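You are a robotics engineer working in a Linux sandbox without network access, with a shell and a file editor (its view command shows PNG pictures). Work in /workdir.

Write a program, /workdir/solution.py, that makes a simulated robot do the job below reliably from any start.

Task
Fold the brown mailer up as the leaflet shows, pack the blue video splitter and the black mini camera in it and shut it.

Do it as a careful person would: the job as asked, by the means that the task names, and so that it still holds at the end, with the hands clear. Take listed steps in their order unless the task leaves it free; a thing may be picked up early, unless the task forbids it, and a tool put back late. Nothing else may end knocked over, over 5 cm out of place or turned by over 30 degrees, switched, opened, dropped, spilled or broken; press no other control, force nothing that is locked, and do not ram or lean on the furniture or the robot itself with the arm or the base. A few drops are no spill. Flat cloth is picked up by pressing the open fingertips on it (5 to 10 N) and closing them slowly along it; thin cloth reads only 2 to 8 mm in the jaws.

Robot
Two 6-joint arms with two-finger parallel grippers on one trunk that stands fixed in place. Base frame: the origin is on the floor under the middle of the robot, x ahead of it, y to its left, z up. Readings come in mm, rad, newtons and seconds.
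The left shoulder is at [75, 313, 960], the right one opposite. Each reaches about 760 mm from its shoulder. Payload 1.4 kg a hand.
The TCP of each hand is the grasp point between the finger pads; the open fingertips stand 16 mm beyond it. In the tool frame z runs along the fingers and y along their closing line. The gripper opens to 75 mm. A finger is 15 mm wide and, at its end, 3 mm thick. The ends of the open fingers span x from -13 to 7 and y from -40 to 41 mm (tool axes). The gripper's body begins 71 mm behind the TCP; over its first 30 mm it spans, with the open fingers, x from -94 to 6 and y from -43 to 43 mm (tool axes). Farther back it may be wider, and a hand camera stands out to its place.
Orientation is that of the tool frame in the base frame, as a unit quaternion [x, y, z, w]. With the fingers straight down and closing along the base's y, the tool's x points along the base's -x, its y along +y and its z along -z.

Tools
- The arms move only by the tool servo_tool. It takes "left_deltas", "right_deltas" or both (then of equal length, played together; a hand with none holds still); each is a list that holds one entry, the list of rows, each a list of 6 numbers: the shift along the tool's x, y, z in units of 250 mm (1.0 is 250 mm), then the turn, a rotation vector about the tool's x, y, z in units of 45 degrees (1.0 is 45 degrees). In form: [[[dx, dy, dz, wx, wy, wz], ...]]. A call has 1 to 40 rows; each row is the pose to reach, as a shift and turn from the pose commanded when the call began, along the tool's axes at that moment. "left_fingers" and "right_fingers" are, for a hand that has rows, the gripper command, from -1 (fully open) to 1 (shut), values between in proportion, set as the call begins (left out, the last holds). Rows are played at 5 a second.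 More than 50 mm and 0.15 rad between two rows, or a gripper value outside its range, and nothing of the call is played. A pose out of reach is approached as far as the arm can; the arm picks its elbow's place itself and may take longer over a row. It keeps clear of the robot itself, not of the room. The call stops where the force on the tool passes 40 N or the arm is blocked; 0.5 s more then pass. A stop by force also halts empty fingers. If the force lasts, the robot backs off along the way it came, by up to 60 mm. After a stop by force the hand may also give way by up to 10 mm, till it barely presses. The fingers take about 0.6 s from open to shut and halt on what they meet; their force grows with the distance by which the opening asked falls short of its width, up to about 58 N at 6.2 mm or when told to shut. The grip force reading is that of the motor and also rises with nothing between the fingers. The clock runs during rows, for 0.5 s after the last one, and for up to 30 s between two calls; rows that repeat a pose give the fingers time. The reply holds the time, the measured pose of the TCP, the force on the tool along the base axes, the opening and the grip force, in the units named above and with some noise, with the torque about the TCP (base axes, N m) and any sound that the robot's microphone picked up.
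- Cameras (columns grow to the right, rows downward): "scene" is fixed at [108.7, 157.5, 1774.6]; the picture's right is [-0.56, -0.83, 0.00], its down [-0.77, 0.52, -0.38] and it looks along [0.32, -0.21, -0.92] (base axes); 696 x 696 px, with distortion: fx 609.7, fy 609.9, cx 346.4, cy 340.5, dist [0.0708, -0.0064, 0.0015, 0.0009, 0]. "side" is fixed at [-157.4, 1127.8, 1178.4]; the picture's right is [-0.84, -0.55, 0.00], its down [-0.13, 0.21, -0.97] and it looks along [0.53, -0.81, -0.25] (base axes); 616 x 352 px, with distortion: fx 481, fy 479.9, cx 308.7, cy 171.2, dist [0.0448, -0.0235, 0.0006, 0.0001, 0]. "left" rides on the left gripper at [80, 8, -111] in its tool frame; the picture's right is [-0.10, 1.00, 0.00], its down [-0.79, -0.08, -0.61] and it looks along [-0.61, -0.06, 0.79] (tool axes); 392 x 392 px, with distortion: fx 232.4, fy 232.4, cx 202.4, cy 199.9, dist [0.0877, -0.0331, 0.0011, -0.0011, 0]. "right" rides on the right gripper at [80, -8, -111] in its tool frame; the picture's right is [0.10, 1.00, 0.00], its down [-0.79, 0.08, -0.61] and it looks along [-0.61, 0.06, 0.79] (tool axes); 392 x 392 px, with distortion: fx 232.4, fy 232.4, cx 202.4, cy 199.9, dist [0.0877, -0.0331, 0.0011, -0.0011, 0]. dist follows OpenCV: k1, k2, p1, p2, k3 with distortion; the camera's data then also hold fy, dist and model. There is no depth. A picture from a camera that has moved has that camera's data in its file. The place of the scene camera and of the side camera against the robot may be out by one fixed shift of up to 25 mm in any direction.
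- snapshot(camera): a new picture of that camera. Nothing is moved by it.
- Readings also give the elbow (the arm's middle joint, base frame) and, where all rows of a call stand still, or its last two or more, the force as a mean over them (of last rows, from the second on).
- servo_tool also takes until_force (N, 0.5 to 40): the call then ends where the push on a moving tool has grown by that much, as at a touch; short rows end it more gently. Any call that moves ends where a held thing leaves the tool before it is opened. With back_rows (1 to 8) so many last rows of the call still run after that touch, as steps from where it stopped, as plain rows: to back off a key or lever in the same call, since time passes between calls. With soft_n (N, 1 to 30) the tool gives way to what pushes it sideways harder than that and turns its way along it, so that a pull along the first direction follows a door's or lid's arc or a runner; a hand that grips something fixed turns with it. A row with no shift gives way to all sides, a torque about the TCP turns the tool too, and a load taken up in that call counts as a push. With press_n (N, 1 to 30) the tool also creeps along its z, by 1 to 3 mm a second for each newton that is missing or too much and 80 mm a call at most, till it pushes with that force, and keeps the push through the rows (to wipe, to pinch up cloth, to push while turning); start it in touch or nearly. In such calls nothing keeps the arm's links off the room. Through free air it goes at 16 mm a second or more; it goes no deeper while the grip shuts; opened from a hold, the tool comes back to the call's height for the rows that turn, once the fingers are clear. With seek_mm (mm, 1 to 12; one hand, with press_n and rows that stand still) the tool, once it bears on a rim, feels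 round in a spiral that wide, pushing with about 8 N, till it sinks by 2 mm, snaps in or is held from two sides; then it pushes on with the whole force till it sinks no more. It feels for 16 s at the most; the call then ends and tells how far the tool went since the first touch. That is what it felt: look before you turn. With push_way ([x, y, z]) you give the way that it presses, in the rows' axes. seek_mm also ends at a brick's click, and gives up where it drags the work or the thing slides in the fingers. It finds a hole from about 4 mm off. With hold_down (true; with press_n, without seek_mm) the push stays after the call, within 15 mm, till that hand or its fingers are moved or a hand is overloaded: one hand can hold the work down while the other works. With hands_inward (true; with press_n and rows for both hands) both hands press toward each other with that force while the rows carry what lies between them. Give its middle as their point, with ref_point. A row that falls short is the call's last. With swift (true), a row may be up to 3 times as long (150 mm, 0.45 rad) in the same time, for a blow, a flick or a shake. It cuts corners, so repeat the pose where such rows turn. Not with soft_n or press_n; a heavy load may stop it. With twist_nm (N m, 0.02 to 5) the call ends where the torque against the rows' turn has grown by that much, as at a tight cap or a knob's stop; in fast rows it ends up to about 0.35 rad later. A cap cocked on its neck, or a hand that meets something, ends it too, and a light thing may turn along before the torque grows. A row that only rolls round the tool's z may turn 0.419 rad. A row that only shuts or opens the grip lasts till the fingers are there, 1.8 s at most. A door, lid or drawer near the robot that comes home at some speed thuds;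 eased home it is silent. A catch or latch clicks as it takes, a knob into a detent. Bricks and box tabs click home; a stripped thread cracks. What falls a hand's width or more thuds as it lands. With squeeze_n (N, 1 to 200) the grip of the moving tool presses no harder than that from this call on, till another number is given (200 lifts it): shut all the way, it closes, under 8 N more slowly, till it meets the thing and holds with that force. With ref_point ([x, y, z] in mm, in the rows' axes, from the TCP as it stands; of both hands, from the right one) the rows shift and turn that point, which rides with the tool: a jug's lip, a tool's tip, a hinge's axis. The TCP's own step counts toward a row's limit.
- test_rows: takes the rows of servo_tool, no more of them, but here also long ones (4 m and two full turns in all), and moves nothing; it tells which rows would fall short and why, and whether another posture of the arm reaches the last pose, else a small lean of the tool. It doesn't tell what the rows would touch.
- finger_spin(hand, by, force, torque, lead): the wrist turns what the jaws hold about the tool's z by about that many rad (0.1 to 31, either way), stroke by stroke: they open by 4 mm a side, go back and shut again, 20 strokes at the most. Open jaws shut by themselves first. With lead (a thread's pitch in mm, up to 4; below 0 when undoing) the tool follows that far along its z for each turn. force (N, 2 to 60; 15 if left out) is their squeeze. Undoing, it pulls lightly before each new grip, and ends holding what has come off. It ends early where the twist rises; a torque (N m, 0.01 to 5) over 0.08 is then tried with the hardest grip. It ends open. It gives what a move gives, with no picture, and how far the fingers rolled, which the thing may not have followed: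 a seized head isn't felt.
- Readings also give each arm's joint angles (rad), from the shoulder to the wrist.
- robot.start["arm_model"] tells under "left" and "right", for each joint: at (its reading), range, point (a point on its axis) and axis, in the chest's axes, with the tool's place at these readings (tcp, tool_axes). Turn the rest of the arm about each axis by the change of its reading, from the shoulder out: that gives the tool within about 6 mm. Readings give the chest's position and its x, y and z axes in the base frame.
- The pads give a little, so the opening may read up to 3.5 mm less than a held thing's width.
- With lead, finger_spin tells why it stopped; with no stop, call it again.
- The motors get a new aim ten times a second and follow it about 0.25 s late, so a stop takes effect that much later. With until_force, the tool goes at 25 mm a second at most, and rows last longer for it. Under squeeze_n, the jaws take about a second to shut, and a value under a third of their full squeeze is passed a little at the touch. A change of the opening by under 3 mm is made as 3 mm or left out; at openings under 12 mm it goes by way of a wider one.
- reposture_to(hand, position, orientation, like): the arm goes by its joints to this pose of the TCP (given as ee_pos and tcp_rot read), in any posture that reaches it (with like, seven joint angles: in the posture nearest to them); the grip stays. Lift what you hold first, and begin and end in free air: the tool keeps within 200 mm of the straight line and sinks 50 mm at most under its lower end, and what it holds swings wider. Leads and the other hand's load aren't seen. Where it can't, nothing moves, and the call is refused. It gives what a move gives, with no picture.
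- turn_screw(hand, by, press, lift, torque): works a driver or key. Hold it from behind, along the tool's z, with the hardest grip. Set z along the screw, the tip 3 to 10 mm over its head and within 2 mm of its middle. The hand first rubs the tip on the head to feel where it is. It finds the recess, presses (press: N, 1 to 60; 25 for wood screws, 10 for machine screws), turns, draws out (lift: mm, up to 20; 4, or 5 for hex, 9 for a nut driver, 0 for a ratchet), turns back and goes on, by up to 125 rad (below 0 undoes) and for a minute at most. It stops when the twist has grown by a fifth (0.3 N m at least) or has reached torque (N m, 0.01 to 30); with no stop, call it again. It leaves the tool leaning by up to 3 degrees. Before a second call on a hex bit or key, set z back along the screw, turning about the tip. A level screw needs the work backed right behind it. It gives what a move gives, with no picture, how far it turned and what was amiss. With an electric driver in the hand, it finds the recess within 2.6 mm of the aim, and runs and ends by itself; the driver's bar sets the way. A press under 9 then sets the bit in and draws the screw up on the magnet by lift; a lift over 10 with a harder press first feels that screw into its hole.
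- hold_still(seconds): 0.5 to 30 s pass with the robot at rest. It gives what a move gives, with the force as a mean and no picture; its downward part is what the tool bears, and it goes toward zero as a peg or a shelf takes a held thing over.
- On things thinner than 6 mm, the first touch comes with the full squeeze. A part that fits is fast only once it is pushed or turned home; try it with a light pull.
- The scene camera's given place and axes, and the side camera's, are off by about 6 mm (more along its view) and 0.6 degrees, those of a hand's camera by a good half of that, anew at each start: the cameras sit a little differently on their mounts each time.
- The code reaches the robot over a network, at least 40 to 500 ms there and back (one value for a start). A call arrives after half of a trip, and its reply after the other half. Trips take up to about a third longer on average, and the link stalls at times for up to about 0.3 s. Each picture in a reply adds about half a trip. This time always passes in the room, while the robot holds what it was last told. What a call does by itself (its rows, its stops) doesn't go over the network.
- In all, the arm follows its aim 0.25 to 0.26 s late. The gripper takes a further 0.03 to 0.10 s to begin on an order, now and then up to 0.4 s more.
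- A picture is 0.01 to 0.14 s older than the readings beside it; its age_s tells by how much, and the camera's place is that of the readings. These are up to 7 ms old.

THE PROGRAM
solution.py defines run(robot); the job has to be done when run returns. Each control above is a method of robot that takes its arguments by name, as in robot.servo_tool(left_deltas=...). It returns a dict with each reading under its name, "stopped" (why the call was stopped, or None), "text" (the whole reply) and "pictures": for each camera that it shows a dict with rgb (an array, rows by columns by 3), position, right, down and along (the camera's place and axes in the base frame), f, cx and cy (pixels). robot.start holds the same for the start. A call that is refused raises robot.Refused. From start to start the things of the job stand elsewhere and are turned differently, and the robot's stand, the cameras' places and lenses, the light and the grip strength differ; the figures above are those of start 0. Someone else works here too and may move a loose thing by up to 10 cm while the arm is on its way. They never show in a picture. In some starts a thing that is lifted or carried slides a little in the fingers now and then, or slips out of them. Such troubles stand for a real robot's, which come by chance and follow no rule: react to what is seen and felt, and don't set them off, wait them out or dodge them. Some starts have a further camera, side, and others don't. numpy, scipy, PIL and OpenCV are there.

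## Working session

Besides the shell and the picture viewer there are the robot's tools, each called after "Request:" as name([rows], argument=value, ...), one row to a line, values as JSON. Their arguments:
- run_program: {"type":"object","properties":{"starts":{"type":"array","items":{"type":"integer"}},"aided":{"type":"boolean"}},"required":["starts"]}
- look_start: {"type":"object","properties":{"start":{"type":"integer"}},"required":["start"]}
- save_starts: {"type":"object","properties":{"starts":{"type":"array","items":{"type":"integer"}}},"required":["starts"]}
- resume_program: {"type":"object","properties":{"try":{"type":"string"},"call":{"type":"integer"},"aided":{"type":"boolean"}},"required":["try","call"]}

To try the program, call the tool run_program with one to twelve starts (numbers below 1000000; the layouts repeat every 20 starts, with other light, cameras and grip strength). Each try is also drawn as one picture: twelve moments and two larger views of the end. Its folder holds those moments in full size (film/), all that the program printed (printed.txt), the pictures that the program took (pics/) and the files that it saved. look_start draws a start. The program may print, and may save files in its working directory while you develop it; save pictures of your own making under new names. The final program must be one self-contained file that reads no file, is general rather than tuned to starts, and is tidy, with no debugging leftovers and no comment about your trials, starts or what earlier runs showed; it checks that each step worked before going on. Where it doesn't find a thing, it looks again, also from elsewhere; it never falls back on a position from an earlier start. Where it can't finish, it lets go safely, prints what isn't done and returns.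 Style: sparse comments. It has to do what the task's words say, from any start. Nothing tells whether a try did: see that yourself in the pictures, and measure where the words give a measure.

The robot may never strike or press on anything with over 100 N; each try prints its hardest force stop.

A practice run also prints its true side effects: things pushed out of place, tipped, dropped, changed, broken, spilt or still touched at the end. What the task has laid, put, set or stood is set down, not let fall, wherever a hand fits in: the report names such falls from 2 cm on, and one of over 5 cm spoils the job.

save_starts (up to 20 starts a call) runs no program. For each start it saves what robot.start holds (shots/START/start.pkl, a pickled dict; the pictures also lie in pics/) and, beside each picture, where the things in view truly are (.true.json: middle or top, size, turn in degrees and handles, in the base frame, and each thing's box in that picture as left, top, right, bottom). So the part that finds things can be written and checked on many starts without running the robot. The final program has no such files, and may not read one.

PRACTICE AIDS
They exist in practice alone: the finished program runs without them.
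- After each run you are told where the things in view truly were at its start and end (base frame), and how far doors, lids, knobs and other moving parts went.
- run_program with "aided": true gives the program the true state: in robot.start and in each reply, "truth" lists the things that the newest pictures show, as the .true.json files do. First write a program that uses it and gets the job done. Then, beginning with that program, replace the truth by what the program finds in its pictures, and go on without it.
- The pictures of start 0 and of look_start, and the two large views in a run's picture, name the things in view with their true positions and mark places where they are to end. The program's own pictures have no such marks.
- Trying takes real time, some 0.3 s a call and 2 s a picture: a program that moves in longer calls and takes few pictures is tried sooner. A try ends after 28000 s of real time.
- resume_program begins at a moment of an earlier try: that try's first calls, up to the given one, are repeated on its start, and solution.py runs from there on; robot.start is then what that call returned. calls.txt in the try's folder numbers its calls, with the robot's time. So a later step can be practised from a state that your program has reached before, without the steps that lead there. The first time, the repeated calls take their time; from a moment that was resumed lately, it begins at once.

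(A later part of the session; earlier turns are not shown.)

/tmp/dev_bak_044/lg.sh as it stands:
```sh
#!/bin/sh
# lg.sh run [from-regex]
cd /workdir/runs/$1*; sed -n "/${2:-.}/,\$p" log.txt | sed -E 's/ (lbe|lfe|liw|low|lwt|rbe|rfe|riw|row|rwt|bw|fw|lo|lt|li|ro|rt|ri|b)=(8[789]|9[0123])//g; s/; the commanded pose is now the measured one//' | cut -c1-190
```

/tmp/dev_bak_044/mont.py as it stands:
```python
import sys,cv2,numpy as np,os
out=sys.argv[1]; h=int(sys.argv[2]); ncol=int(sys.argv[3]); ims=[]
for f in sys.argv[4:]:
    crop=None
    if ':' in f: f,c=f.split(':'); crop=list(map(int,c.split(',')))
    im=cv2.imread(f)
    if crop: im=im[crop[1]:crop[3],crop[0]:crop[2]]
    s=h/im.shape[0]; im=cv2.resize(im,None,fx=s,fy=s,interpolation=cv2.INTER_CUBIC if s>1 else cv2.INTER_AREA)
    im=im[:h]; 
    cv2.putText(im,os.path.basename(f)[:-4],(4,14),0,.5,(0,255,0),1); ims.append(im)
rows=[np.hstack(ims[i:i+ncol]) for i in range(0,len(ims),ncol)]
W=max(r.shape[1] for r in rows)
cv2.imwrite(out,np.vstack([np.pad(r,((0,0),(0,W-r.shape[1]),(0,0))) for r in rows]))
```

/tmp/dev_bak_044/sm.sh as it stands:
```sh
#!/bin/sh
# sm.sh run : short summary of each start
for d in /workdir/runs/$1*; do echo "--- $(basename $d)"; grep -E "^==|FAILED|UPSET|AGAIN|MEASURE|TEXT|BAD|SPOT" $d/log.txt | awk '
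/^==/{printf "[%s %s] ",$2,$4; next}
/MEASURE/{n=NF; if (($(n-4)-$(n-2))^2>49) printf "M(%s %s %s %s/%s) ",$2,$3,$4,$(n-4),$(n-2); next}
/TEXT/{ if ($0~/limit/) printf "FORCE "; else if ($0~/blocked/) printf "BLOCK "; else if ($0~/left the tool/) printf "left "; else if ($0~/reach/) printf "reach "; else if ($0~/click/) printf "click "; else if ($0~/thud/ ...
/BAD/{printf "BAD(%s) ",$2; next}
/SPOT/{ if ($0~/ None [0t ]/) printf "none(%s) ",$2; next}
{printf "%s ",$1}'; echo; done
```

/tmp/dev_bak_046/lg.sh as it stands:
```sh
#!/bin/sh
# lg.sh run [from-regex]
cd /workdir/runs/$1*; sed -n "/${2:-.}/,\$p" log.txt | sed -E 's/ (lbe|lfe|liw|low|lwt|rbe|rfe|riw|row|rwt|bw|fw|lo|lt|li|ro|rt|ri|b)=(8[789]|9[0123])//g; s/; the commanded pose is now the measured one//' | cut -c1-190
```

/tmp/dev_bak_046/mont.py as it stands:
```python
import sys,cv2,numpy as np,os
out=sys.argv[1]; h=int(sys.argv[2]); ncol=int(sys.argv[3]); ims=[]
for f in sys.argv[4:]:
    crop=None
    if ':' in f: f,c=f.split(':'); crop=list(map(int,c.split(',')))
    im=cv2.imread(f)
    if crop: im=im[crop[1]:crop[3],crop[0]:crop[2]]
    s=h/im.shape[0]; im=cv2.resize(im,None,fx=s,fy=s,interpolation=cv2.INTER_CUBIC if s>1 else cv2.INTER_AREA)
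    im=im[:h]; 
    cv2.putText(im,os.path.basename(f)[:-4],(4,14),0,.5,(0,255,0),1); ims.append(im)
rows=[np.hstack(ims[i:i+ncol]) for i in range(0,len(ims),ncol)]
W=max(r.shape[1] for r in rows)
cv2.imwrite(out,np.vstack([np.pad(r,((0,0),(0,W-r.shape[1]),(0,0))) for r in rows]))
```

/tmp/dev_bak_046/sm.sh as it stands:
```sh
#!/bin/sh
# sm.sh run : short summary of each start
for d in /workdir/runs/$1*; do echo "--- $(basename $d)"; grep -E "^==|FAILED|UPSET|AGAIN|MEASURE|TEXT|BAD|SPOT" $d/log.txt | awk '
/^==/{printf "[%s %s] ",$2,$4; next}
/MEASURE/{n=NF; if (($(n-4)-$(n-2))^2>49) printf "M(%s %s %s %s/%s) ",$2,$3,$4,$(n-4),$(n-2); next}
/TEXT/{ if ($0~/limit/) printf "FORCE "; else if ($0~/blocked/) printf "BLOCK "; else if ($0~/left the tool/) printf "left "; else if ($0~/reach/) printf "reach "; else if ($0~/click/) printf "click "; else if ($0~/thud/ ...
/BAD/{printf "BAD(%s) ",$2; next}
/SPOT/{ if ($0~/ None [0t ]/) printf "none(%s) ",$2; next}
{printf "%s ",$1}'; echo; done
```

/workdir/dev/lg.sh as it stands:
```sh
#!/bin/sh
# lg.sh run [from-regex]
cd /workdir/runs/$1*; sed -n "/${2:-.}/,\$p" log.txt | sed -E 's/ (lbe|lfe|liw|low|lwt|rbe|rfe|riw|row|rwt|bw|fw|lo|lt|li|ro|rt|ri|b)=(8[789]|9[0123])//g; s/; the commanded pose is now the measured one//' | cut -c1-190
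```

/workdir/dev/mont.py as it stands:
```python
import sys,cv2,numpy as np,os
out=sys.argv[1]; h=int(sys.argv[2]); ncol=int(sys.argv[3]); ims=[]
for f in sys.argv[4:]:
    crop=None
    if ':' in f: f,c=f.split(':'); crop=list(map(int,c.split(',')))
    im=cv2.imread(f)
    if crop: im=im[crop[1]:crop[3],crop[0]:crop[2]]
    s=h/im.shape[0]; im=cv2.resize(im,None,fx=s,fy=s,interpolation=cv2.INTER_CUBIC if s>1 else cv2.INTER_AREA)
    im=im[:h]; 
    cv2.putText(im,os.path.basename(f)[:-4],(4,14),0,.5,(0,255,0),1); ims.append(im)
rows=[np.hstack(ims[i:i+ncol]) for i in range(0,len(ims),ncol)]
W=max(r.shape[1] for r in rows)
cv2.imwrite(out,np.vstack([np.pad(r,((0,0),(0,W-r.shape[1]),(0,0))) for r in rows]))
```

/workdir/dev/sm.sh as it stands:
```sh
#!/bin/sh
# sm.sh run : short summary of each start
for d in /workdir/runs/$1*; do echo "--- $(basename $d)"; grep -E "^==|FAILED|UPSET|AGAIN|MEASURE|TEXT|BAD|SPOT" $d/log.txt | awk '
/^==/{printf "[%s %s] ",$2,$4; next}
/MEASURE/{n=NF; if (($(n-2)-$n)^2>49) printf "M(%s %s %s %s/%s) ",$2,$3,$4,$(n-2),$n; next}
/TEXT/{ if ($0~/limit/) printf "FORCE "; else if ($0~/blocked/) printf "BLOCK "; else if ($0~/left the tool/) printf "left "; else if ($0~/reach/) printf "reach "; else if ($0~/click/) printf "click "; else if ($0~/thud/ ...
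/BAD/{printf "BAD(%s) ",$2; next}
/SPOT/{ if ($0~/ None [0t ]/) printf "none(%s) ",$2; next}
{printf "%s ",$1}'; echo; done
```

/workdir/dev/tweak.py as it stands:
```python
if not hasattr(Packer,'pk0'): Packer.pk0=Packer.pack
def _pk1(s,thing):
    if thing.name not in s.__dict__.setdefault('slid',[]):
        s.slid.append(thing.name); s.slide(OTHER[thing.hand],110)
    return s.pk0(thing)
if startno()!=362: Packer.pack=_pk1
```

Request:
resume_program(try="050_start349", call=221, aided=true)

```text
start 349: the program ran to its end; ended at 731 s after 177 calls; force stops 0; side effects: none; picture: runs/052_start349/film.png
truly, at the start (base frame, mm): brown mailer middle [308.0, -63.0, 741.0], turned -76.0 degrees; blue video splitter middle [556.0, -280.0, 750.0], turned -16.0 degrees; brown mailer inside top [312.0, -62.0, 743.0], turned -76.0 degrees; black mini camera middle [437.0, 182.0, 751.0], turned 137.0 degrees; folded work shorts middle [358.0, 428.0, 764.0], turned -89.0 degrees; folded work shorts middle [352.0, 419.0, 748.0], turned -91.0 degrees; top tool cabinet drawer middle [501.0, -750.0, 872.0], slid to 0.0 (shut 0.0, open 375.0); second tool cabinet drawer middle [501.0, -750.0, 779.0], slid to 0.0 (shut 0.0, open 375.0); brown mailer left inner wall middle [254.0, 147.0, 741.0], turned to 0.0 degrees (shut 90.0, open 0.0); brown mailer right inner wall middle [362.0, -273.0, 741.0], turned to 0.0 degrees (shut 90.0, open 0.0); brown mailer left wall top middle [263.0, 111.0, 741.0], turned to 0.0 degrees (shut 90.0, open 0.0); third tool cabinet drawer middle [501.0, -750.0, 685.0], slid to 0.0 (shut 0.0, open 375.0); brown mailer right wall top middle [353.0, -237.0, 741.0], turned to 0.0 degrees (shut 90.0, open 0.0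); brown mailer left back ear middle [364.0, 87.0, 741.0], turned to 0.0 degrees (shut 90.0, open 0.0); brown mailer right front ear middle [252.0, -213.0, 741.0], turned to -0.0 degrees (shut 90.0, open 0.0); brown mailer left outer wall middle [273.0, 75.0, 741.0], turned to -0.0 degrees (shut 90.0, open 0.0)
truly, at the end (base frame, mm): brown mailer middle [377.0, -25.0, 741.0], turned -91.0 degrees; blue video splitter middle [396.0, -53.0, 753.0], turned 90.0 degrees; brown mailer inside top [381.0, -25.0, 743.0], turned -91.0 degrees; black mini camera middle [394.0, 30.0, 754.0], turned 178.0 degrees; folded work shorts middle [358.0, 428.0, 764.0], turned -89.0 degrees; folded work shorts middle [352.0, 419.0, 748.0], turned -91.0 degrees; brown mailer right wall top middle [376.0, -130.0, 810.0], turned to 89.6 degrees (shut 90.0, open 0.0); brown mailer right front ear middle [343.0, -129.0, 774.0], turned to 89.6 degrees (shut 90.0, open 0.0); top tool cabinet drawer middle [501.0, -750.0, 872.0], slid to 0.0 (shut 0.0, open 375.0); brown mailer right outer wall middle [376.0, -133.0, 776.0], turned to 89.6 degrees (shut 90.0, open 0.0)
truly, parts that move: top tool cabinet drawer slides from 0 (shut) to 375 (open) mm: 0 at the start, 0 to 0 on the way, 0 at the end; second tool cabinet drawer slides from 0 (shut) to 375 (open) mm: 0 at the start, 0 to 0 on the way, 0 at the end; brown mailer left inner wall turns from 90 (shut) to 0 (open) degrees: 0 at the start, 0 to 109.5 on the way, 94.1 at the end; brown mailer right inner wall turns from 90 (shut) to 0 (open) degrees: 0 at the start, 0 to 106.2 on the way, 90.8 at the end; brown mailer left wall top turns from 90 (shut) to 0 (open) degrees: 0 at the start, 0 to 98 on the way, 85.2 at the end;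 third tool cabinet drawer slides from 0 (shut) to 375 (open) mm: 0 at the start, 0 to 0 on the way, 0 at the end; brown mailer right wall top turns from 90 (shut) to 0 (open) degrees: 0 at the start, 0 to 98 on the way, 89.6 at the end; brown mailer left back ear turns from 90 (shut) to 0 (open) degrees: 0 at the start, 0 to 172 on the way, 89.5 at the end
The mailer is packed and shut.
```

```bash
cd /workdir; sh dev/sm.sh 051; sh dev/sm.sh 052; sh dev/lg.sh 051_start362 '== camera' | sed -n '1,/== wings/p' | cut -c1-170; sh dev/lg.sh 051_start362 | grep -B6 -A8 "limit" | cut -c1-170
```

```text
--- 051_start362
[camera 264] none(scene) AGAIN none(scene) none(scene) [backC 310] AGAIN [wings 322] [flap 345] [tuckw 361] AGAIN BAD(right) UPSET AGAIN [shut 391] AGAIN M(scene lid 90 90/nan) [end 420] 
--- 052_start349
[splitter 221] none(scene) [backS 253] AGAIN [camera 265] none(scene) [backC 297] AGAIN [wings 309] [flap 332] [tuckw 348] AGAIN [shut 369] AGAIN M(scene lid 90 90/nan) [end 398] 
== camera call 264 wall 790
  SPOT scene the mini camera boxed None 0.89 0.88 0.88 0.85 true [('519,319,751', -24.0, 0)] local None
  SPOT scene the mini camera  522,305,64 0.89 0.89 0.89 0.89 true [('519,319,751', -24.0, 0)] local -202,135,0
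  GRIP cost,az,pitch,roll,jaws 5,154,5,0,75
unpark:1 #267 532s L -117,-145,241 e2,-1,-4 F-2,-3,-2 w75/0 l=0 @404,104,-84
route:11 #268 535s L -204,124,64 e2,-4,-3 F-2,-5,0 w75/0 l=0 @404,104,-84
  SPOT left the mini camera  528,305,64 0.93 0.91 0.79 0.67 true [('519,319,751', -24.0, 0)] local -202,140,0
pick:21 #271 540s L -203,136,0 e0,-2,-2 F0,-3,4 w75/0 l=0 @404,104,-84
pick:22 #272 542s L -202,137,0 e1,-2,-2 F-1,-2,4 w0/40 l=0 @404,104,-84
pick:26 #273 544s L -204,142,2 e-1,4,-1 F0,-1,2 w75/0 l=0 @404,104,-84
pick:27 #274 546s L -208,132,67 e-2,-1,-0 F0,-2,-2 w75/0 l=0 @404,104,-84
  AGAIN camera
park:4 #275 548s L -210,131,130 e-2,0,-1 F1,6,-0 w75/0 l=0 @404,104,-84
route:11 #276 551s L -120,-146,243 e-1,-1,-2 F-1,0,-1 w75/0 l=0 @404,104,-84
park:6 #277 554s L -395,-171,242 e-3,2,-3 F2,-1,-1 w75/0 @404,104,-84
  SPOT scene the mini camera boxed None 0.45 0.45 0.31 0.18 true [('512,243,751', -22.0, 0)] local None
  SPOT scene the mini camera  None 0.55 0.46 0.46 0.37 true [('512,243,751', -22.0, 0)] local None
unpark:1 #280 558s R 275,-176,245 e-4,1,0 F1,-3,-3 w74/0 @404,104,-84
route:11 #281 561s R 104,-25,109 e-1,-1,4 F2,-1,0 w44/0 l=0 @404,104,-84
  see right OK 113 158 pose 403.2,94.8,-85.8 moved -0.4,2.1,-0.3 f=91
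take_wall:3 #284 565s R 106,-9,50 e1,-1,-0 F-0,0,0 w44/0 l=0 @404,104,-84
take_wall:4 #285 567s R 106,-9,49 e1,-1,-1 F3,-2,0 w9/54 l=0 @404,104,-84
slide:8 #286 569s R 104,-9,50 e-1,-1,0 F-2,2,-2 w9/54 l=0 @413,-2,-87
slide:9 #287 571s R 104,-9,50 e-1,-1,0 F-1,0,-1 w35/0 l=0 @413,-2,-87
slide:10 #288 572s R 104,-22,109 e-1,2,4 F1,-0,-3 w35/0 l=0 @413,-2,-87
route:11 #289 575s R 183,-162,245 e-2,-2,0 F-0,-2,0 w75/0 l=0 @413,-2,-87
park:6 #290 577s R 455,-209,245 e0,1,0 F-1,-1,-2 w75/0 @413,-2,-87
  see scene OK 409 438 pose 407.1,-11.3,-89.1 moved -2.9,4.1,0.9 f=91
  SPOT scene the mini camera  511,228,67 0.90 0.90 0.90 0.81 true [('512,243,751', -22.0, 0)] local -238,108,0
  GRIP cost,az,pitch,roll,jaws 5,67,5,0,75
unpark:1 #293 582s L -209,-153,246 e5,0,1 F-2,-3,-2 w75/0 l=0 @413,-2,-87
route:11 #294 587s L -247,111,66 e-1,-0,-1 F-1,-4,1 w75/0 l=0 @413,-2,-87
  SPOT left the mini camera  518,230,66 0.93 0.92 0.92 0.92 true [('512,243,751', -22.0, 0)] local -240,115,0
pick:21 #297 592s L -240,115,-0 e2,-2,-2 F0,-0,2 w75/0 l=0 @413,-2,-87
pick:22 #298 594s L -241,113,-0 e1,-3,-3 F-1,-3,2 w39/54 l=0 @413,-2,-87
pick:27 #299 596s L -246,118,64 e0,-0,-3 F0,2,-2 w39/54 l=0 @413,-2,-87
route:11 #300 601s L -60,-33,112 e1,-0,-2 F-1,-2,-2 w39/54 l=0 @413,-2,-87
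  see left OK 177 194 pose 407.5,-13.4,-89.4 moved 0.4,-2.1,-0.3 f=91
put:7 #303 604s L -62,-29,103 e-1,-1,-4 F-2,-2,-0 w39/54 l=0 @413,-2,-87
put:9 #304 607s L -64,17,11 e-3,-1,0 F-3,-3,4 w39/54 l=0 @413,-2,-87
put:12 #305 609s L -63,21,15 e-2,4,1 F2,3,-1 w50/0 l=0 @412,-2,-87
put:13 #306 612s L -63,-37,124 e-2,1,-2 F-0,1,-2 w50/0 l=0 @410,-2,-87
  SPOT left the mini camera boxed 422,46,2 0.93 0.92 0.92 0.89 true [('425,59,754', 2.0, 0)] local -59,15,0
route:11 #309 618s L -217,-156,246 e-2,-1,1 F1,2,2 w75/0 l=0 @410,-2,-87
park:6 #310 620s L -488,-199,242 e-2,3,-3 F2,-1,-2 w75/0 @410,-2,-87
== backC call 310 wall 905
unpark:1 #311 622s L -211,-152,242 e4,4,-3 F-1,-2,-1 w75/0 l=0 @410,-2,-87
route:11 #312 625s L -107,-24,105 e-2,0,-0 F-0,-0,2 w45/0 l=0 @410,-2,-87
  see left OK 155 202 pose 406.5,-13.0,-89.3 moved -1.0,0.4,0.1 f=91
take_wall:3 #315 629s L -106,-8,50 e-1,-0,-0 F2,0,2 w45/0 l=0 @410,-2,-87
take_wall:4 #316 631s L -106,-8,49 e-1,0,-1 F-0,-0,1 w9/54 l=0 @410,-2,-87
slide:8 #317 634s L -105,-8,49 e0,0,-1 F1,2,-2 w9/54 l=0 @409,103,-88 tilt 1
slide:9 #318 635s L -106,-7,50 e-1,1,-0 F1,2,-2 w35/0 l=0 @409,103,-88
slide:10 #319 636s L -103,-22,108 e2,3,3 F-0,1,-2 w35/0 l=0 @409,103,-88
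route:11 #320 639s L -107,-160,244 e-1,-0,-1 F-1,-2,-1 w75/0 l=0 @409,103,-88
park:6 #321 641s L -377,-210,244 e-1,-0,-1 F2,-1,-2 w75/0 @409,103,-88
  see scene OK 464 487 pose 406.4,92.8,-89.7 moved -3.6,-1.9,0.3 f=90
  AGAIN backC
== wings call 322 wall 934
```

```bash
cd /workdir && : > dev/tweak.py; sh dev/lg.sh 051_start362 '== tuckw' | sed -n '1,/== shut/p' | cut -c1-170; echo; sh dev/lg.sh 050_start351 '== shut' | cut -c1-170; echo;  sh dev/lg.sh 050_start353 '== shut' | cut -c1-170
```

```text
== tuckw call 361 wall 1052
watch:1 #362 724s L -151,-0,214 e-1,-0,-1 F1,-2,-1 w68/0 | R 150,1,216 e0,1,1 F1,-4,-0 w68/0 l=-3 llw=52 rlw=47 tf=51 @411,103,-86
  see left OK 375 408 pose 411.6,91.1,-87.8 moved -0.0,0.3,-0.0 f=92 f=54 lw=50 lt=85 rfe=95 rw=54
  CHOSE left ('lid', 'left wing') 0,50 true -3,52
  see right OK 364 399 pose 410.6,90.7,-88.1 moved -1.0,-0.4,-0.3 f=92 f=54 lw=51 lt=84 rfe=95 rw=40
  CHOSE right ('lid', 'right wing') -1,40 true -3,47
tuck_wings:9 #367 734s L -120,59,216 e1,-0,-0 F-0,-1,-0 w68/0 l=-3 llw=52 rlw=47 tf=51 @411,103,-86
tuck_wings:9 #368 737s R 122,59,217 e1,1,1 F3,-7,-2 w68/0 l=-3 llw=52 rlw=47 tf=51 @411,103,-86
tuck_wings:10 #369 739s L -120,59,167 e1,1,1 F-0,-0,1 w68/0 | R 122,59,163 e0,0,-3 F-0,2,1 w68/0 l=-3 llw=52 rlw=47 tf=51 @411,103,-86
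squeeze_wi:1 #370 741s L -89,57,161 e2,-2,-2 F-1,-2,1 w68/0 | R 88,59,164 e-3,1,1 F-2,4,2 w68/0 l=-3 llw=74 rlw=72 tf=51 @411,103,-86
squeeze_wi:1 #371 743s L -69,55,155 e6,-2,-2 F-2,1,2 w68/1 | R 69,56,159 e-6,-0,1 F3,-1,2 w68/1 l=-2 llw=108 rlw=104 tf=51 @411,103,-86
squeeze_wi:1 #372 746s L -67,21,139 e6,-6,-3 F-1,3,1 w68/1 | R 66,20,138 e-7,-7,-4 F-1,5,1 w68/1 l=14 llw=106 rlw=104 tf=51 @409,103,-86
squeeze_wi:1 #373 748s L -66,6,129 e6,-1,-1 F-1,4,1 w68/1 | R 66,5,129 e-6,-2,-0 F-2,3,2 w68/1 l=27 llw=108 rlw=103 tf=51 @408,103,-86 tilt 1
squeeze_wi:1 #374 749s L -67,-13,113 e4,1,2 F-0,1,2 w68/0 | R 66,-13,114 e-6,2,3 F-1,2,0 w68/0 l=42 llw=108 rlw=104 tf=51 @401,103,-85 tilt 1
tuck_wings:19 #375 754s L -97,-27,85 e1,4,1 F0,-0,3 w68/0 | R 98,-28,86 e0,3,2 F0,1,4 w68/1 llw=88 rlw=88 @391,102,-86
tuck_wings:20 #376 756s L -130,-13,198 e1,1,2 F-1,-0,-2 w68/0 | R 131,-14,195 e-0,0,-1 F3,-2,-3 w68/0 l=40 llw=88 rlw=88 tf=51 @390,102,-86
  see scene OK 331 336 pose 389.2,91.1,-88.3 moved -21.4,0.4,-0.2 f=92 l=40 f=51 lw=86 lt=84 rfe=95 rw=87
  AGAIN tuckw
watch:1 #378 760s L -150,0,214 e0,0,-1 F1,-3,-1 w68/0 | R 150,-0,214 e-0,-0,-1 F1,-3,-0 w68/0 l=40 llw=88 rlw=88 tf=51 @390,102,-86
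  see left OK 352 396 pose 391.0,89.5,-88.4 moved 1.8,-1.6,-0.1 f=90 l=40 f=51 lfe=84 lw=86 lo=95 lt=84 rfe=95 rw=87
  CHOSE left ('lid', 'left wing') 40,86 true 40,88
  see right BAD 166 318 pose 391.0,89.5,-88.4 moved 0.0,0.0,0.0 f=90 l=25 f=51 lfe=84 lw=86 lo=95 lt=84 rfe=95 rw=87
  see scene OK 410 420 pose 389.7,91.2,-88.2 moved -1.3,1.8,0.2 f=91 l=38 f=50 lfe=84 lw=87 lt=84 rfe=95 rw=87 ro=99
  UPSET ('left', 'right')
back_off:6 #384 769s L -150,1,214 e0,0,-0 F-1,0,0 w75/0 | R 150,1,214 e-0,-0,0 F0,-2,-1 w75/0 l=40 llw=88 rlw=88 tf=51 @390,102,-86
back_off:7 #385 770s L -164,-4,242 e-0,-1,1 F-1,-0,-0 w75/0 | R 165,-1,242 e1,1,2 F0,-5,-2 w75/0 l=40 llw=88 rlw=88 tf=51 @390,102,-86
back_off:8 #386 772s L -164,-4,242 e-1,-1,1 F0,0,-2 w75/0 | R 165,-1,243 e1,2,2 F1,-1,-1 w75/0 l=40 llw=88 rlw=88 tf=51 @390,102,-86
  AGAIN tuckw
watch:1 #387 773s L -149,1,215 e1,1,-0 F-0,0,1 w68/0 | R 149,6,216 e-1,6,1 F1,0,1 w68/0 l=40 llw=88 rlw=88 tf=51 @390,102,-86
  see left OK 327 360 pose 390.7,88.8,-88.7 moved 0.9,-2.5,-0.4 f=90 l=39 f=50 lfe=84 lw=87 lo=96 lt=83 li=94 rfe=95 rw=87 ro=99
  CHOSE left ('lid', 'left wing') 39,87 true 40,88
  see right OK 303 334 pose 390.9,90.8,-88.1 moved 0.2,2.0,0.6 f=90 l=38 f=50 lfe=84 lw=87 lo=96 lt=83 li=94 rw=89 ro=98
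  CHOSE right ('lid', 'right wing') 38,89 true 40,88
== shut call 391 wall 1112

== shut call 349 wall 1161
lid_state:4 #350 610s R 123,9,125 e-2,1,0 F0,-0,1 w0/37 l=40 llw=88 rlw=88 tf=54 @403,-2,-96
  see right OK 119 148 pose 395.1,8.7,-94.1 moved -2.3,-2.2,0.4 f=91 l=45 f=55 lfe=83 lw=86 lo=95 lt=85 rw=52 rt=86
  CHOSE right ('lid', 'flap') 45,55 true 40,54
shut:8 #353 615s R 103,8,72 e-0,0,2 F2,-2,6 w0/38 l=40 llw=88 rlw=88 tf=54 @403,-2,-96
shut:9 #354 616s R 106,6,69 e3,-2,-2 F-0,-0,21 w0/38 l=40 llw=88 rlw=88 tf=54 @403,-2,-96
shut:13 #355 619s L -89,-21,214 e1,-1,-1 F1,4,2 w75/0 l=40 llw=88 rlw=88 tf=54 @403,-2,-96
cage:6 #356 622s L 12,-40,178 e0,-1,1 F-3,-3,-1 w75/0 l=40 llw=88 rlw=88 tf=54 @403,-2,-96
  see left OK 131 137 pose 392.6,7.6,-94.3 moved -2.5,-1.1,-0.2 f=91 l=44 f=55 lfe=83 lw=86 lo=95 lt=85 rw=52 rt=86
cage:6 #359 626s L 8,-14,122 e-4,6,-4 F-2,-5,2 w75/1 l=43 llw=88 rlw=88 tf=82 @403,-2,-96
cage:6 #360 628s L 8,-5,108 e-4,13,-10 F3,1,3 w75/0 l=47 llw=88 rlw=88 tf=100 @403,-2,-96
tuck_flap:5 #361 629s L 8,-1,109 e-4,17,-10 F2,1,2 w65/2 l=45 llw=88 rlw=88 tf=112 @403,-2,-96
cage:6 #362 630s L 9,-5,104 e-3,4,-6 F1,2,3 w65/2 l=49 llw=88 rlw=88 tf=111 @403,-2,-96
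tuck_flap:8 #363 632s L 10,-1,104 e-2,8,-6 F3,3,1 w56/3 l=48 llw=88 rlw=88 tf=124 @403,-2,-96
  felt 128
cage:6 #364 634s L 11,-13,78 e-1,2,-7 F3,4,3 w56/4 l=68 llw=89 rlw=89 tf=123 @403,-2,-96
cage:6 #365 635s L 10,-15,81 e-2,9,-1 F-2,-1,6 w56/5 l=68 llw=89 rlw=89 tf=121 @403,-2,-96
cage:6 #366 636s L 9,-25,76 e-3,10,-3 F-1,-1,6 w75/0 l=76 llw=89 rlw=89 tf=100 @403,-2,-96
cage:6 #367 639s L 9,-28,63 e-3,11,-5 F0,0,11 w75/0 l=91 llw=89 rlw=89 tf=88 @403,-2,-96
shut:21 #368 641s L 11,-25,66 e-1,13,-2 F-1,0,1 w75/0 l=91 llw=89 rlw=88 tf=88 @403,-2,-96
shut:22 #369 644s L -91,-19,215 e-1,1,0 F3,4,2 w75/0 l=91 llw=89 rlw=88 tf=88 @403,-2,-96
shut:23 #370 645s R 103,11,73 e-1,3,1 F-2,3,-1 w0/38 l=91 llw=89 rlw=88 tf=88 @403,-2,-96
  AGAIN shut
lid_state:4 #371 647s R 126,9,124 e1,1,-1 F1,-0,1 w0/38 l=91 llw=89 rlw=88 tf=88 @403,-2,-96
  see right OK 206 313 pose 393.3,8.3,-94.4 moved 0.7,0.7,-0.1 f=92 b=86 l=72 f=88 lfe=83 lw=86 lo=95 lt=85 rfe=95 rbe=94 rw=52 rt=86
  CHOSE right ('lid', 'flap') 72,88 true 91,88
shut:8 #374 651s R 104,8,73 e1,-0,3 F2,-0,8 w0/38 l=91 llw=89 rlw=88 tf=88 @403,-2,-96
shut:9 #375 653s R 107,6,70 e4,-2,-1 F1,-0,21 w0/38 l=91 llw=89 rlw=88 tf=88 @403,-2,-96
shut:13 #376 654s L -91,-20,214 e-1,-0,-1 F0,-0,-1 w75/0 l=91 llw=89 rlw=88 tf=88 @403,-2,-96
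cage:6 #377 658s L 13,-41,175 e1,-1,-0 F-3,-3,-2 w75/0 l=91 llw=89 rlw=88 tf=88 @403,-2,-96
  see left BAD 95 154 pose 393.3,8.3,-94.4 moved 0.0,0.0,0.0 f=92 b=86 l=72 f=88 lfe=83 lw=86 lo=95 lt=85 rfe=95 rbe=94 rw=52 rt=86
  see scene BAD 135 321 pose 393.3,8.3,-94.4 moved 0.0,0.0,0.0 f=92 b=86 l=72 f=88 lfe=83 lw=86 lo=95 lt=85 rfe=95 rbe=94 rw=52 rt=86
  UPSET ('left', 'right')
back_off:6 #381 662s L 14,-41,176 e1,1,0 F0,1,-0 w75/0 | R 104,8,74 e-3,2,4 F1,-2,1 w0/38 l=91 llw=89 rlw=88 tf=88 @403,-2,-96
back_off:7 #382 664s L 5,-41,206 e-1,1,2 F4,5,2 w75/0 | R 120,1,97 e-1,1,2 F-0,2,-1 w0/37 l=91 llw=89 rlw=88 tf=88 @403,-2,-96
back_off:8 #383 665s L 5,-41,207 e-1,0,2 F3,2,1 w75/0 | R 122,2,142 e1,1,2 F-1,-0,-1 w0/38 l=91 llw=89 rlw=88 tf=88 @403,-2,-96
  AGAIN shut
lid_state:4 #384 666s R 125,8,121 e-0,-0,-4 F1,-3,0 w0/38 l=91 llw=89 rlw=88 tf=88 @403,-2,-96
  see right OK 329 358 pose 393.7,8.5,-94.0 moved 0.4,0.2,0.3 f=93 l=90 f=84 lfe=83 lw=86 lo=94 lt=85 rfe=95 rbe=95 rw=52 ro=99
  CHOSE right ('lid', 'flap') 90,84 true 91,88
route:11 #387 672s L -182,-158,244 e-1,-1,-1 F-0,-1,0 w75/0 l=91 llw=89 rlw=88 tf=88 @403,-2,-96
park:6 #388 675s L -448,-226,244 e-1,-0,-1 F-1,0,0 w75/0 l=91 llw=89 rlw=88 tf=88 @403,-2,-96
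route:11 #389 677s R 218,-128,244 e-0,1,-1 F1,0,-1 w75/0 l=91 rlw=88 tf=88 @403,-2,-96
park:6 #390 679s R 493,-161,241 e2,-1,-4 F-1,-2,-1 w75/0 @403,-2,-96
  see scene OK 419 462 pose 399.1,6.8,-94.7 moved 5.4,-1.7,-0.6 f=91 l=91 f=85 lfe=83 lw=86 lo=94 lt=85 rfe=94 rbe=95 rw=53 ro=97
  see scene OK 431 474 pose 399.2,6.9,-94.6 moved 0.1,0.1,0.0 f=90 l=92 f=85 lfe=83 lw=86 lo=94 lt=85 rfe=94 rbe=95 rw=53 ro=96
  MEASURE scene lid 92 true nan
== end call 391 wall 1271

== shut call 329 wall 1109
lid_state:4 #330 584s R 126,7,125 e1,-1,-0 F2,0,2 w0/46 l=40 llw=88 rlw=88 tf=52 @394,-15,-89
  see right OK 92 119 pose 380.2,-13.9,-89.0 moved -1.3,1.5,-0.0 f=92 l=44 f=43 lfe=83 lw=85 lo=94 lt=85 rfe=95 rw=86 rt=86
  CHOSE right ('lid', 'flap') 44,43 true 40,52
shut:8 #333 588s R 104,7,71 e1,-1,1 F0,1,6 w0/45 l=40 llw=88 rlw=88 tf=52 @394,-15,-89
shut:9 #334 590s R 106,4,66 e3,-4,-5 F-0,0,19 w0/46 l=40 llw=88 rlw=88 tf=52 @394,-15,-89
shut:13 #335 592s L -90,-21,213 e0,-1,-2 F0,-0,-1 w75/0 l=40 llw=88 rlw=88 tf=52 @394,-15,-89
cage:6 #336 596s L 12,-38,178 e0,-1,-0 F-3,-2,-1 w75/0 l=40 llw=88 rlw=88 tf=52 @394,-15,-89
  see left OK 140 145 pose 380.5,-17.8,-89.4 moved 0.3,-3.9,-0.4 f=92 l=43 f=46 lfe=83 lw=85 lo=94 lt=85 rfe=95 rw=86 rt=86
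cage:6 #339 600s L 9,-14,123 e-3,6,-3 F-1,-4,1 w75/1 l=42 llw=88 rlw=88 tf=87 @394,-15,-89
cage:6 #340 601s L 9,-7,110 e-3,11,-8 F-1,-3,1 w75/1 l=47 llw=88 rlw=88 tf=102 @394,-15,-89
tuck_flap:5 #341 603s L 9,1,109 e-3,19,-9 F0,-2,1 w65/1 l=44 llw=88 rlw=88 tf=119 @394,-15,-89
cage:6 #342 604s L 10,-4,104 e-2,5,-6 F3,2,3 w65/2 l=48 llw=88 rlw=88 rwt=94 tf=117 @394,-15,-89
tuck_flap:8 #343 606s L 10,-0,105 e-2,9,-5 F1,1,3 w55/3 l=47 llw=88 riw=86 rlw=88 rwt=94 tf=128 @394,-15,-89
  felt 128
cage:6 #344 608s L 12,-12,80 e0,4,-5 F3,4,4 w56/5 l=68 llw=89 riw=86 rlw=88 rwt=94 tf=128 @394,-15,-89
cage:6 #345 609s L 11,-12,85 e-1,12,2 F-2,-1,8 w56/5 l=66 llw=89 riw=86 rlw=88 rwt=94 tf=127 @394,-15,-89
cage:6 #346 610s L 11,-23,78 e-1,13,-1 F0,1,5 w75/0 l=76 llw=89 riw=86 rlw=88 rwt=95 tf=100 @394,-15,-89
cage:6 #347 613s L 12,-24,73 e-0,15,5 F2,2,16 w75/0 l=81 llw=89 riw=86 rlw=88 rwt=95 tf=97 @394,-15,-89
shut:21 #348 615s L 12,-22,76 e0,16,8 F-1,1,6 w75/0 l=81 llw=89 riw=86 rlw=88 rwt=95 tf=97 @394,-15,-89
shut:22 #349 618s L -89,-20,216 e1,-0,1 F3,3,1 w75/0 l=81 llw=89 riw=86 rlw=88 rwt=95 tf=97 @394,-15,-89
shut:23 #350 619s R 103,7,72 e-0,-1,-0 F-1,2,-2 w0/45 l=81 llw=89 riw=86 rlw=88 rwt=95 tf=97 @394,-15,-89
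  AGAIN shut
lid_state:4 #351 621s R 125,5,126 e0,-3,1 F-0,-1,2 w0/46 l=81 llw=89 riw=86 rlw=88 rwt=95 tf=97 @394,-15,-89
  see right OK 246 249 pose 379.0,-15.7,-89.1 moved -1.6,2.0,0.2 f=92 l=83 f=99 lfe=83 lw=85 lo=95 lt=84 rfe=95 rw=85 rt=84
  CHOSE right ('lid', 'flap') 83,99 true 81,97
shut:8 #354 626s R 104,7,70 e1,-1,-0 F1,-0,5 w0/46 l=81 llw=89 riw=86 rlw=88 rwt=95 tf=97 @394,-15,-89
shut:9 #355 627s R 106,5,65 e3,-3,-6 F-1,1,18 w0/45 l=81 llw=89 riw=86 rlw=88 rwt=95 tf=97 @394,-15,-89
shut:13 #356 628s L -89,-21,215 e1,-1,-0 F2,2,2 w75/0 l=81 llw=89 riw=86 rlw=88 rwt=95 tf=97 @394,-15,-89
cage:6 #357 632s L 11,-40,176 e-1,0,1 F-4,-4,-2 w75/0 l=81 llw=89 riw=86 rlw=88 rwt=95 tf=97 @394,-15,-89
  see left OK 103 105 pose 380.5,-16.4,-88.9 moved 1.6,-0.7,0.2 f=92 l=82 f=100 lfe=83 lw=85 lo=94 lt=84 li=94 rfe=95 rw=85 rt=83
cage:6 #361 643s L 8,-67,64 e-4,-3,-4 F2,1,9 w75/0 l=91 llw=89 riw=86 rlw=88 rwt=95 tf=88 @394,-15,-89
shut:21 #362 645s L 12,-64,68 e0,-1,0 F5,3,-1 w75/0 l=91 llw=89 riw=86 rlw=88 rwt=95 tf=88 @394,-15,-89
shut:22 #363 647s L -93,-19,216 e-3,1,1 F3,3,2 w75/0 l=91 llw=89 riw=86 rlw=88 rwt=95 tf=88 @394,-15,-89
shut:23 #364 649s R 104,8,71 e-0,0,-1 F-2,2,0 w0/45 l=91 llw=89 riw=86 rlw=88 rwt=95 tf=88 @394,-15,-89
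  AGAIN shut
lid_state:4 #365 651s R 124,8,122 e-1,-0,-3 F0,-1,1 w0/45 l=91 llw=89 riw=86 rlw=88 rwt=95 tf=88 @394,-15,-89
  see right OK 325 327 pose 379.6,-15.3,-88.9 moved -1.0,1.1,0.0 f=93 l=93 f=93 lfe=83 lw=85 lo=94 lt=85 li=94 rfe=95 rw=85 rt=82
  CHOSE right ('lid', 'flap') 93,93 true 91,88
route:11 #368 656s L -219,-127,246 e-1,-1,1 F0,1,-0 w75/0 l=91 llw=89 riw=86 rlw=88 rwt=95 tf=88 @394,-15,-89
park:6 #369 658s L -490,-171,242 e-1,-1,-3 F1,-2,-1 w75/0 l=91 llw=89 riw=86 rlw=88 rwt=95 tf=88 @394,-15,-89
route:11 #370 660s R 181,-132,244 e-1,1,-1 F0,-0,-2 w75/0 l=91 riw=86 rlw=88 rwt=95 tf=88 @394,-15,-89
park:6 #371 662s R 453,-188,240 e2,0,-5 F-2,-1,-1 w75/0 rwt=95 @394,-15,-89
  see scene OK 372 377 pose 381.3,-14.9,-89.1 moved 1.7,0.4,-0.1 f=91 l=93 f=94 lfe=83 lw=85 rfe=95 rw=85 rt=82
  see scene OK 417 417 pose 381.5,-15.0,-89.1 moved 0.2,-0.1,0.0 f=91 l=91 f=93 lfe=83 lw=85 rfe=95 rw=84 rt=83
  MEASURE scene lid 91 true nan
== end call 372 wall 1228
```

```bash
cd /workdir/dev && sed -n '/^class Belief/,$p' p2_eye.py; cd ..; python3 dev/mont.py /tmp/a.png 420 3 runs/051_start362/fit382_right.png runs/051_start362/fit391_right.png runs/050_start351/fit373_right.png 2>&1 | tail -1; ls runs/051_start362/fit38* runs/050_start351/fit37*
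```

```text
class Belief:
    """The mailer's place and folds, and the errors of the scene camera and the arms, with their covariance."""

    def __init__(self):
        arm = np.r_[.8, 1.2, 1.5, 2.2, 1.8, 2.5, SLACK]
        self.P = np.diag(np.r_[9, 9, 3, 14, 14, 16, .8, .8, .8, arm, arm, np.full(len(NAMES), .1)] ** 2)
        self.x = np.zeros(len(self.P))
        self.mount = {h: vec(80, 8 * SIGN[h], -111) for h in HANDS}

    def frame(self, x=None):
        x = self.x if x is None else x
        return vec(x[0], x[1], TABLE), rz(x[2])

    def fold(self, name):
        return self.x[FOLDS][NAMES.index(name)]

    def expect(self, folds, doubt=6):
        for name, angle in folds.items():
            self.reset(FOLDS.start + NAMES.index(name), angle, doubt)

    def reset(self, k, value, doubt):
        self.x[k], self.P[k], self.P[:, k] = value, 0, 0
        self.P[k, k] = np.diag(doubt ** 2) if isinstance(k, slice) else doubt ** 2

    def stir(self, shift, turn):
        self.P[POSE, POSE] += np.diag(vec(shift, shift, turn) ** 2)
        self.P[FOLDS, FOLDS] += np.diag(np.where(np.abs(self.x[FOLDS]) > 5, 1.5, .1))

    def camera(self, view, name, q, x):
        """The camera's place and axes in the base frame."""
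        error = x[ERRORS[name]]
        tilt = ex(np.radians(error[-3:]))
        if name == 'scene':
            return view.eye + error[:3], tilt @ view.axes
        tip, R = fk(name, q + np.radians(error[:6]))[:2]
        return tip + error[6:9] + tilt @ R @ (self.mount[name] - TIP), tilt @ R @ fk(name, q)[1].T @ view.axes

    def relative(self, view, name, q, x):
        (origin, turn), (eye, axes) = self.frame(x), self.camera(view, name, q, x)
        return turn.T @ (eye - origin), turn.T @ axes

    def gauge(self, view, h, q, width):
        """Finds where a hand's camera sits from its open fingertips."""
        axes = fk(h, q)[1].T @ view.axes
        tips = np.array([(6.6, s * (width / 2 + 1.9), 16) for s in (-1, 1)])
        seen = np.array([view.fingertip(p) for p in view.project(tips, self.mount[h], axes)])
        found = least_squares(lambda eye: (view.project(tips, eye, axes) - seen).ravel(), self.mount[h])
        good = np.abs(found.fun).max() < 1 and np.linalg.norm(found.x - self.mount[h]) < 14
        if good:
            self.mount[h] = found.x
        return good

    def match(self, view, name, q, x):
        """Fits the edges from the guess x: the state, its covariance, and which marks were found and which in the open."""
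        used = np.r_[POSE, ERRORS[name], FOLDS]
        prior, P = np.linalg.inv(self.P), self.P

        def image(x, edges):
            R, t = hinged(x[FOLDS])
            k = OWNER[edges.number]
            return view.project(np.einsum('nij,nj->ni', R[k], edges.flat) + t[k], *self.relative(view, name, q, x))

        for share in (1, .55, .3, .15, .08):
            edges = view.edges(x[FOLDS], *self.relative(view, name, q, x))
            if len(edges.number) < 12:
                return self.x, self.P, edges.number[:0], edges.number
            J = np.zeros((len(edges.number), len(x)))
            for k in used:
                J[:, k] = ((image(x + np.eye(len(x))[k] * .01, edges) - edges.pixels) * edges.normal).sum(1) * 100
            doubt = np.clip(np.sqrt(((J @ self.P) * J).sum(1)), 0, 14) * share
            steps, value, clear, _ = view.response(edges, int(2 * doubt.max()) + 3)
            move = np.zeros(len(x))
            for narrow in (1.2, .9, .7, .55, .45):
                width = np.hypot(doubt * narrow, 1.1)
                like = value ** 3 * np.exp(-.5 * ((steps - (J @ move)[:, None]) / width[:, None]) ** 2)
                total = like.sum(1)
                weight = .3 * total / (total + .25) / (1.8 + .15 * width ** 2)
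                P = np.linalg.inv(prior + J.T @ (J * weight[:, None]))
                move = P @ (J.T @ (weight * (like * steps).sum(1) / (total + 1e-9)) + prior @ (self.x - x))
            x = x + move
        near = np.abs(steps - (J @ move)[:, None]) <= 1.5
        return x, P, edges.number[(value * near).max(1) > .35], edges.number[(clear & near).any(1)]

    def sweep(self, view, name, q, shift, turn, best=3):
        """The likeliest places of the mailer within this shift and turn of the believed one."""
        edges = view.edges(self.x[FOLDS], *self.relative(view, name, q, self.x))
        keep = np.flatnonzero(~edges.backed)
        keep = keep[::len(keep) // 130 + 1]
        if len(keep) < 10:
            return []
        eye, axes = self.camera(view, name, q, self.x)
        step = max(shift / 22, 3)
        scale = view.focal[0] / np.linalg.norm(eye - self.frame()[0]) * step
        warm = cv2.GaussianBlur(np.clip(view.warm, view.tone - .4, view.tone), (0, 0), max(scale * .5, 1))
        grid = np.arange(-shift, shift + 1, step)
        shifts = np.stack(np.meshgrid(grid, grid, [0]), -1).reshape(-1, 3)
        guesses = []
        for a in np.arange(-turn, turn + .1, step / 2.5):
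            points = edges.points[keep] @ rz(self.x[2] + a).T + self.frame()[0]
            pixels = view.project(points + shifts[:, None], eye, axes)
            c, s = np.cos(np.radians(a)), np.sin(np.radians(a))
            across = edges.normal[keep] @ vec((c, -s), (s, c)) * (scale * .8 + 1)
            step_down = view.sample(warm, pixels - across) - view.sample(warm, pixels + across)
            score = (np.clip(step_down, -.1, .3) * (view.sample(view.hidden, pixels, 1) < .5)).sum(1)
            guesses.append((score.max(), *shifts[score.argmax(), :2], a))
        chosen = []
        for _, *move in sorted(guesses, reverse=True):
            if all(np.abs((np.array(move) - other) * (1, 1, 2.5)).max() > 2.5 * step for other in chosen):
                chosen.append(np.array(move))
        return [self.x + np.r_[move, np.zeros(len(self.x) - 3)] for move in chosen[:best]]

    def scan(self, view, name, q, panel, angles):
        """The angle of this panel's fold that explains the picture best."""
        x, seat, k, scores = self.x.copy(), self.relative(view, name, q, self.x), NAMES.index(panel), []
        for x[FOLDS.start + k] in angles:
            edges = view.edges(x[FOLDS], *seat)
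            _, value, clear, brown = view.response(edges, 2) if len(edges.number) else np.zeros((4, 0, 1))
            score = value.max(1) - (1.35 - brown.max(1) - .15 * edges.backed) * clear.any(1)
            scores.append(score[CREASE[edges.number] != k].sum())
        return angles[np.argmax(scores + 4 * np.exp(-.5 * ((angles - self.fold(panel)) / 12) ** 2))]
runs/050_start351/fit373_right.png
runs/050_start351/fit379_left.png
runs/051_start362/fit380_left.png
runs/051_start362/fit382_right.png
runs/051_start362/fit383_scene.png
runs/051_start362/fit389_left.png
```

View /tmp/a.png

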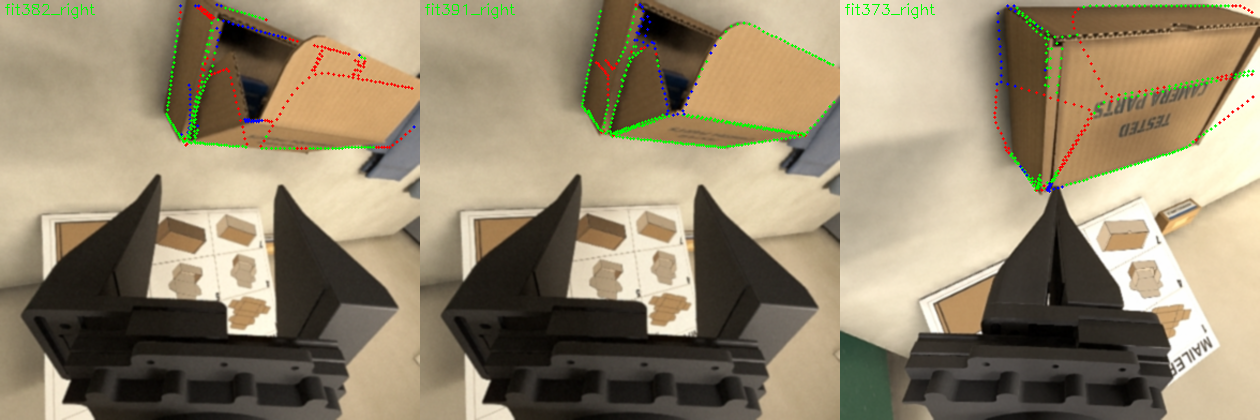

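```bash
cd /workdir && sh dev/lg.sh 050_start351 '== tuckw' | sed -n '1,/== shut/p' | grep -E "see|CHOSE|AGAIN|==" | cut -c1-170; grep -h CHOSE runs/05[012]*/log.txt | awk '{split($(NF-2),a,","); split($NF,b,","); if ((a[1]-b[1])^2>36 || (a[2]-b[2])^2>100) print}'
```

```text
== tuckw call 328 wall 1123
  see left OK 449 516 pose 418.0,4.7,-95.9 moved -0.5,-0.5,0.4 f=95 l=5 f=63 lw=50 lt=86 rfe=94 rw=51
  CHOSE left ('lid', 'left wing') 5,50 true -5,52
  see right OK 351 400 pose 415.6,7.0,-96.3 moved -2.4,2.2,-0.4 f=92 f=63 lw=51 lt=86 rfe=94 rw=34
  CHOSE right ('lid', 'right wing') 0,34 true -5,51
  see scene OK 375 387 pose 398.5,6.8,-94.7 moved -17.0,-0.2,1.6 f=92 l=41 f=62 lw=87 lt=86 rfe=94 rw=87
  AGAIN tuckw
  see left OK 335 376 pose 400.1,7.1,-93.8 moved 1.5,0.3,0.8 f=91 l=39 f=58 lfe=83 lw=85 lo=94 lt=85 rfe=94 rw=87
  CHOSE left ('lid', 'left wing') 39,85 true 40,88
  see right OK 223 236 pose 397.4,10.9,-94.5 moved -2.7,3.8,-0.7 f=87 l=39 f=57 lfe=83 lw=86 lo=95 lt=85 rfe=94 rw=86
  CHOSE right ('lid', 'right wing') 39,86 true 40,88
== shut call 349 wall 1161
  CHOSE left ('lid', 'left wing') 5,50 true -5,52
  CHOSE right ('lid', 'right wing') 0,34 true -5,51
  CHOSE right ('lid', 'flap') 72,88 true 91,88
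  CHOSE left ('lid', 'left wing') -2,40 true -3,52
  CHOSE right ('lid', 'right wing') 33,83 true 40,88
  CHOSE right ('lid', 'flap') 89,100 true 91,88
```

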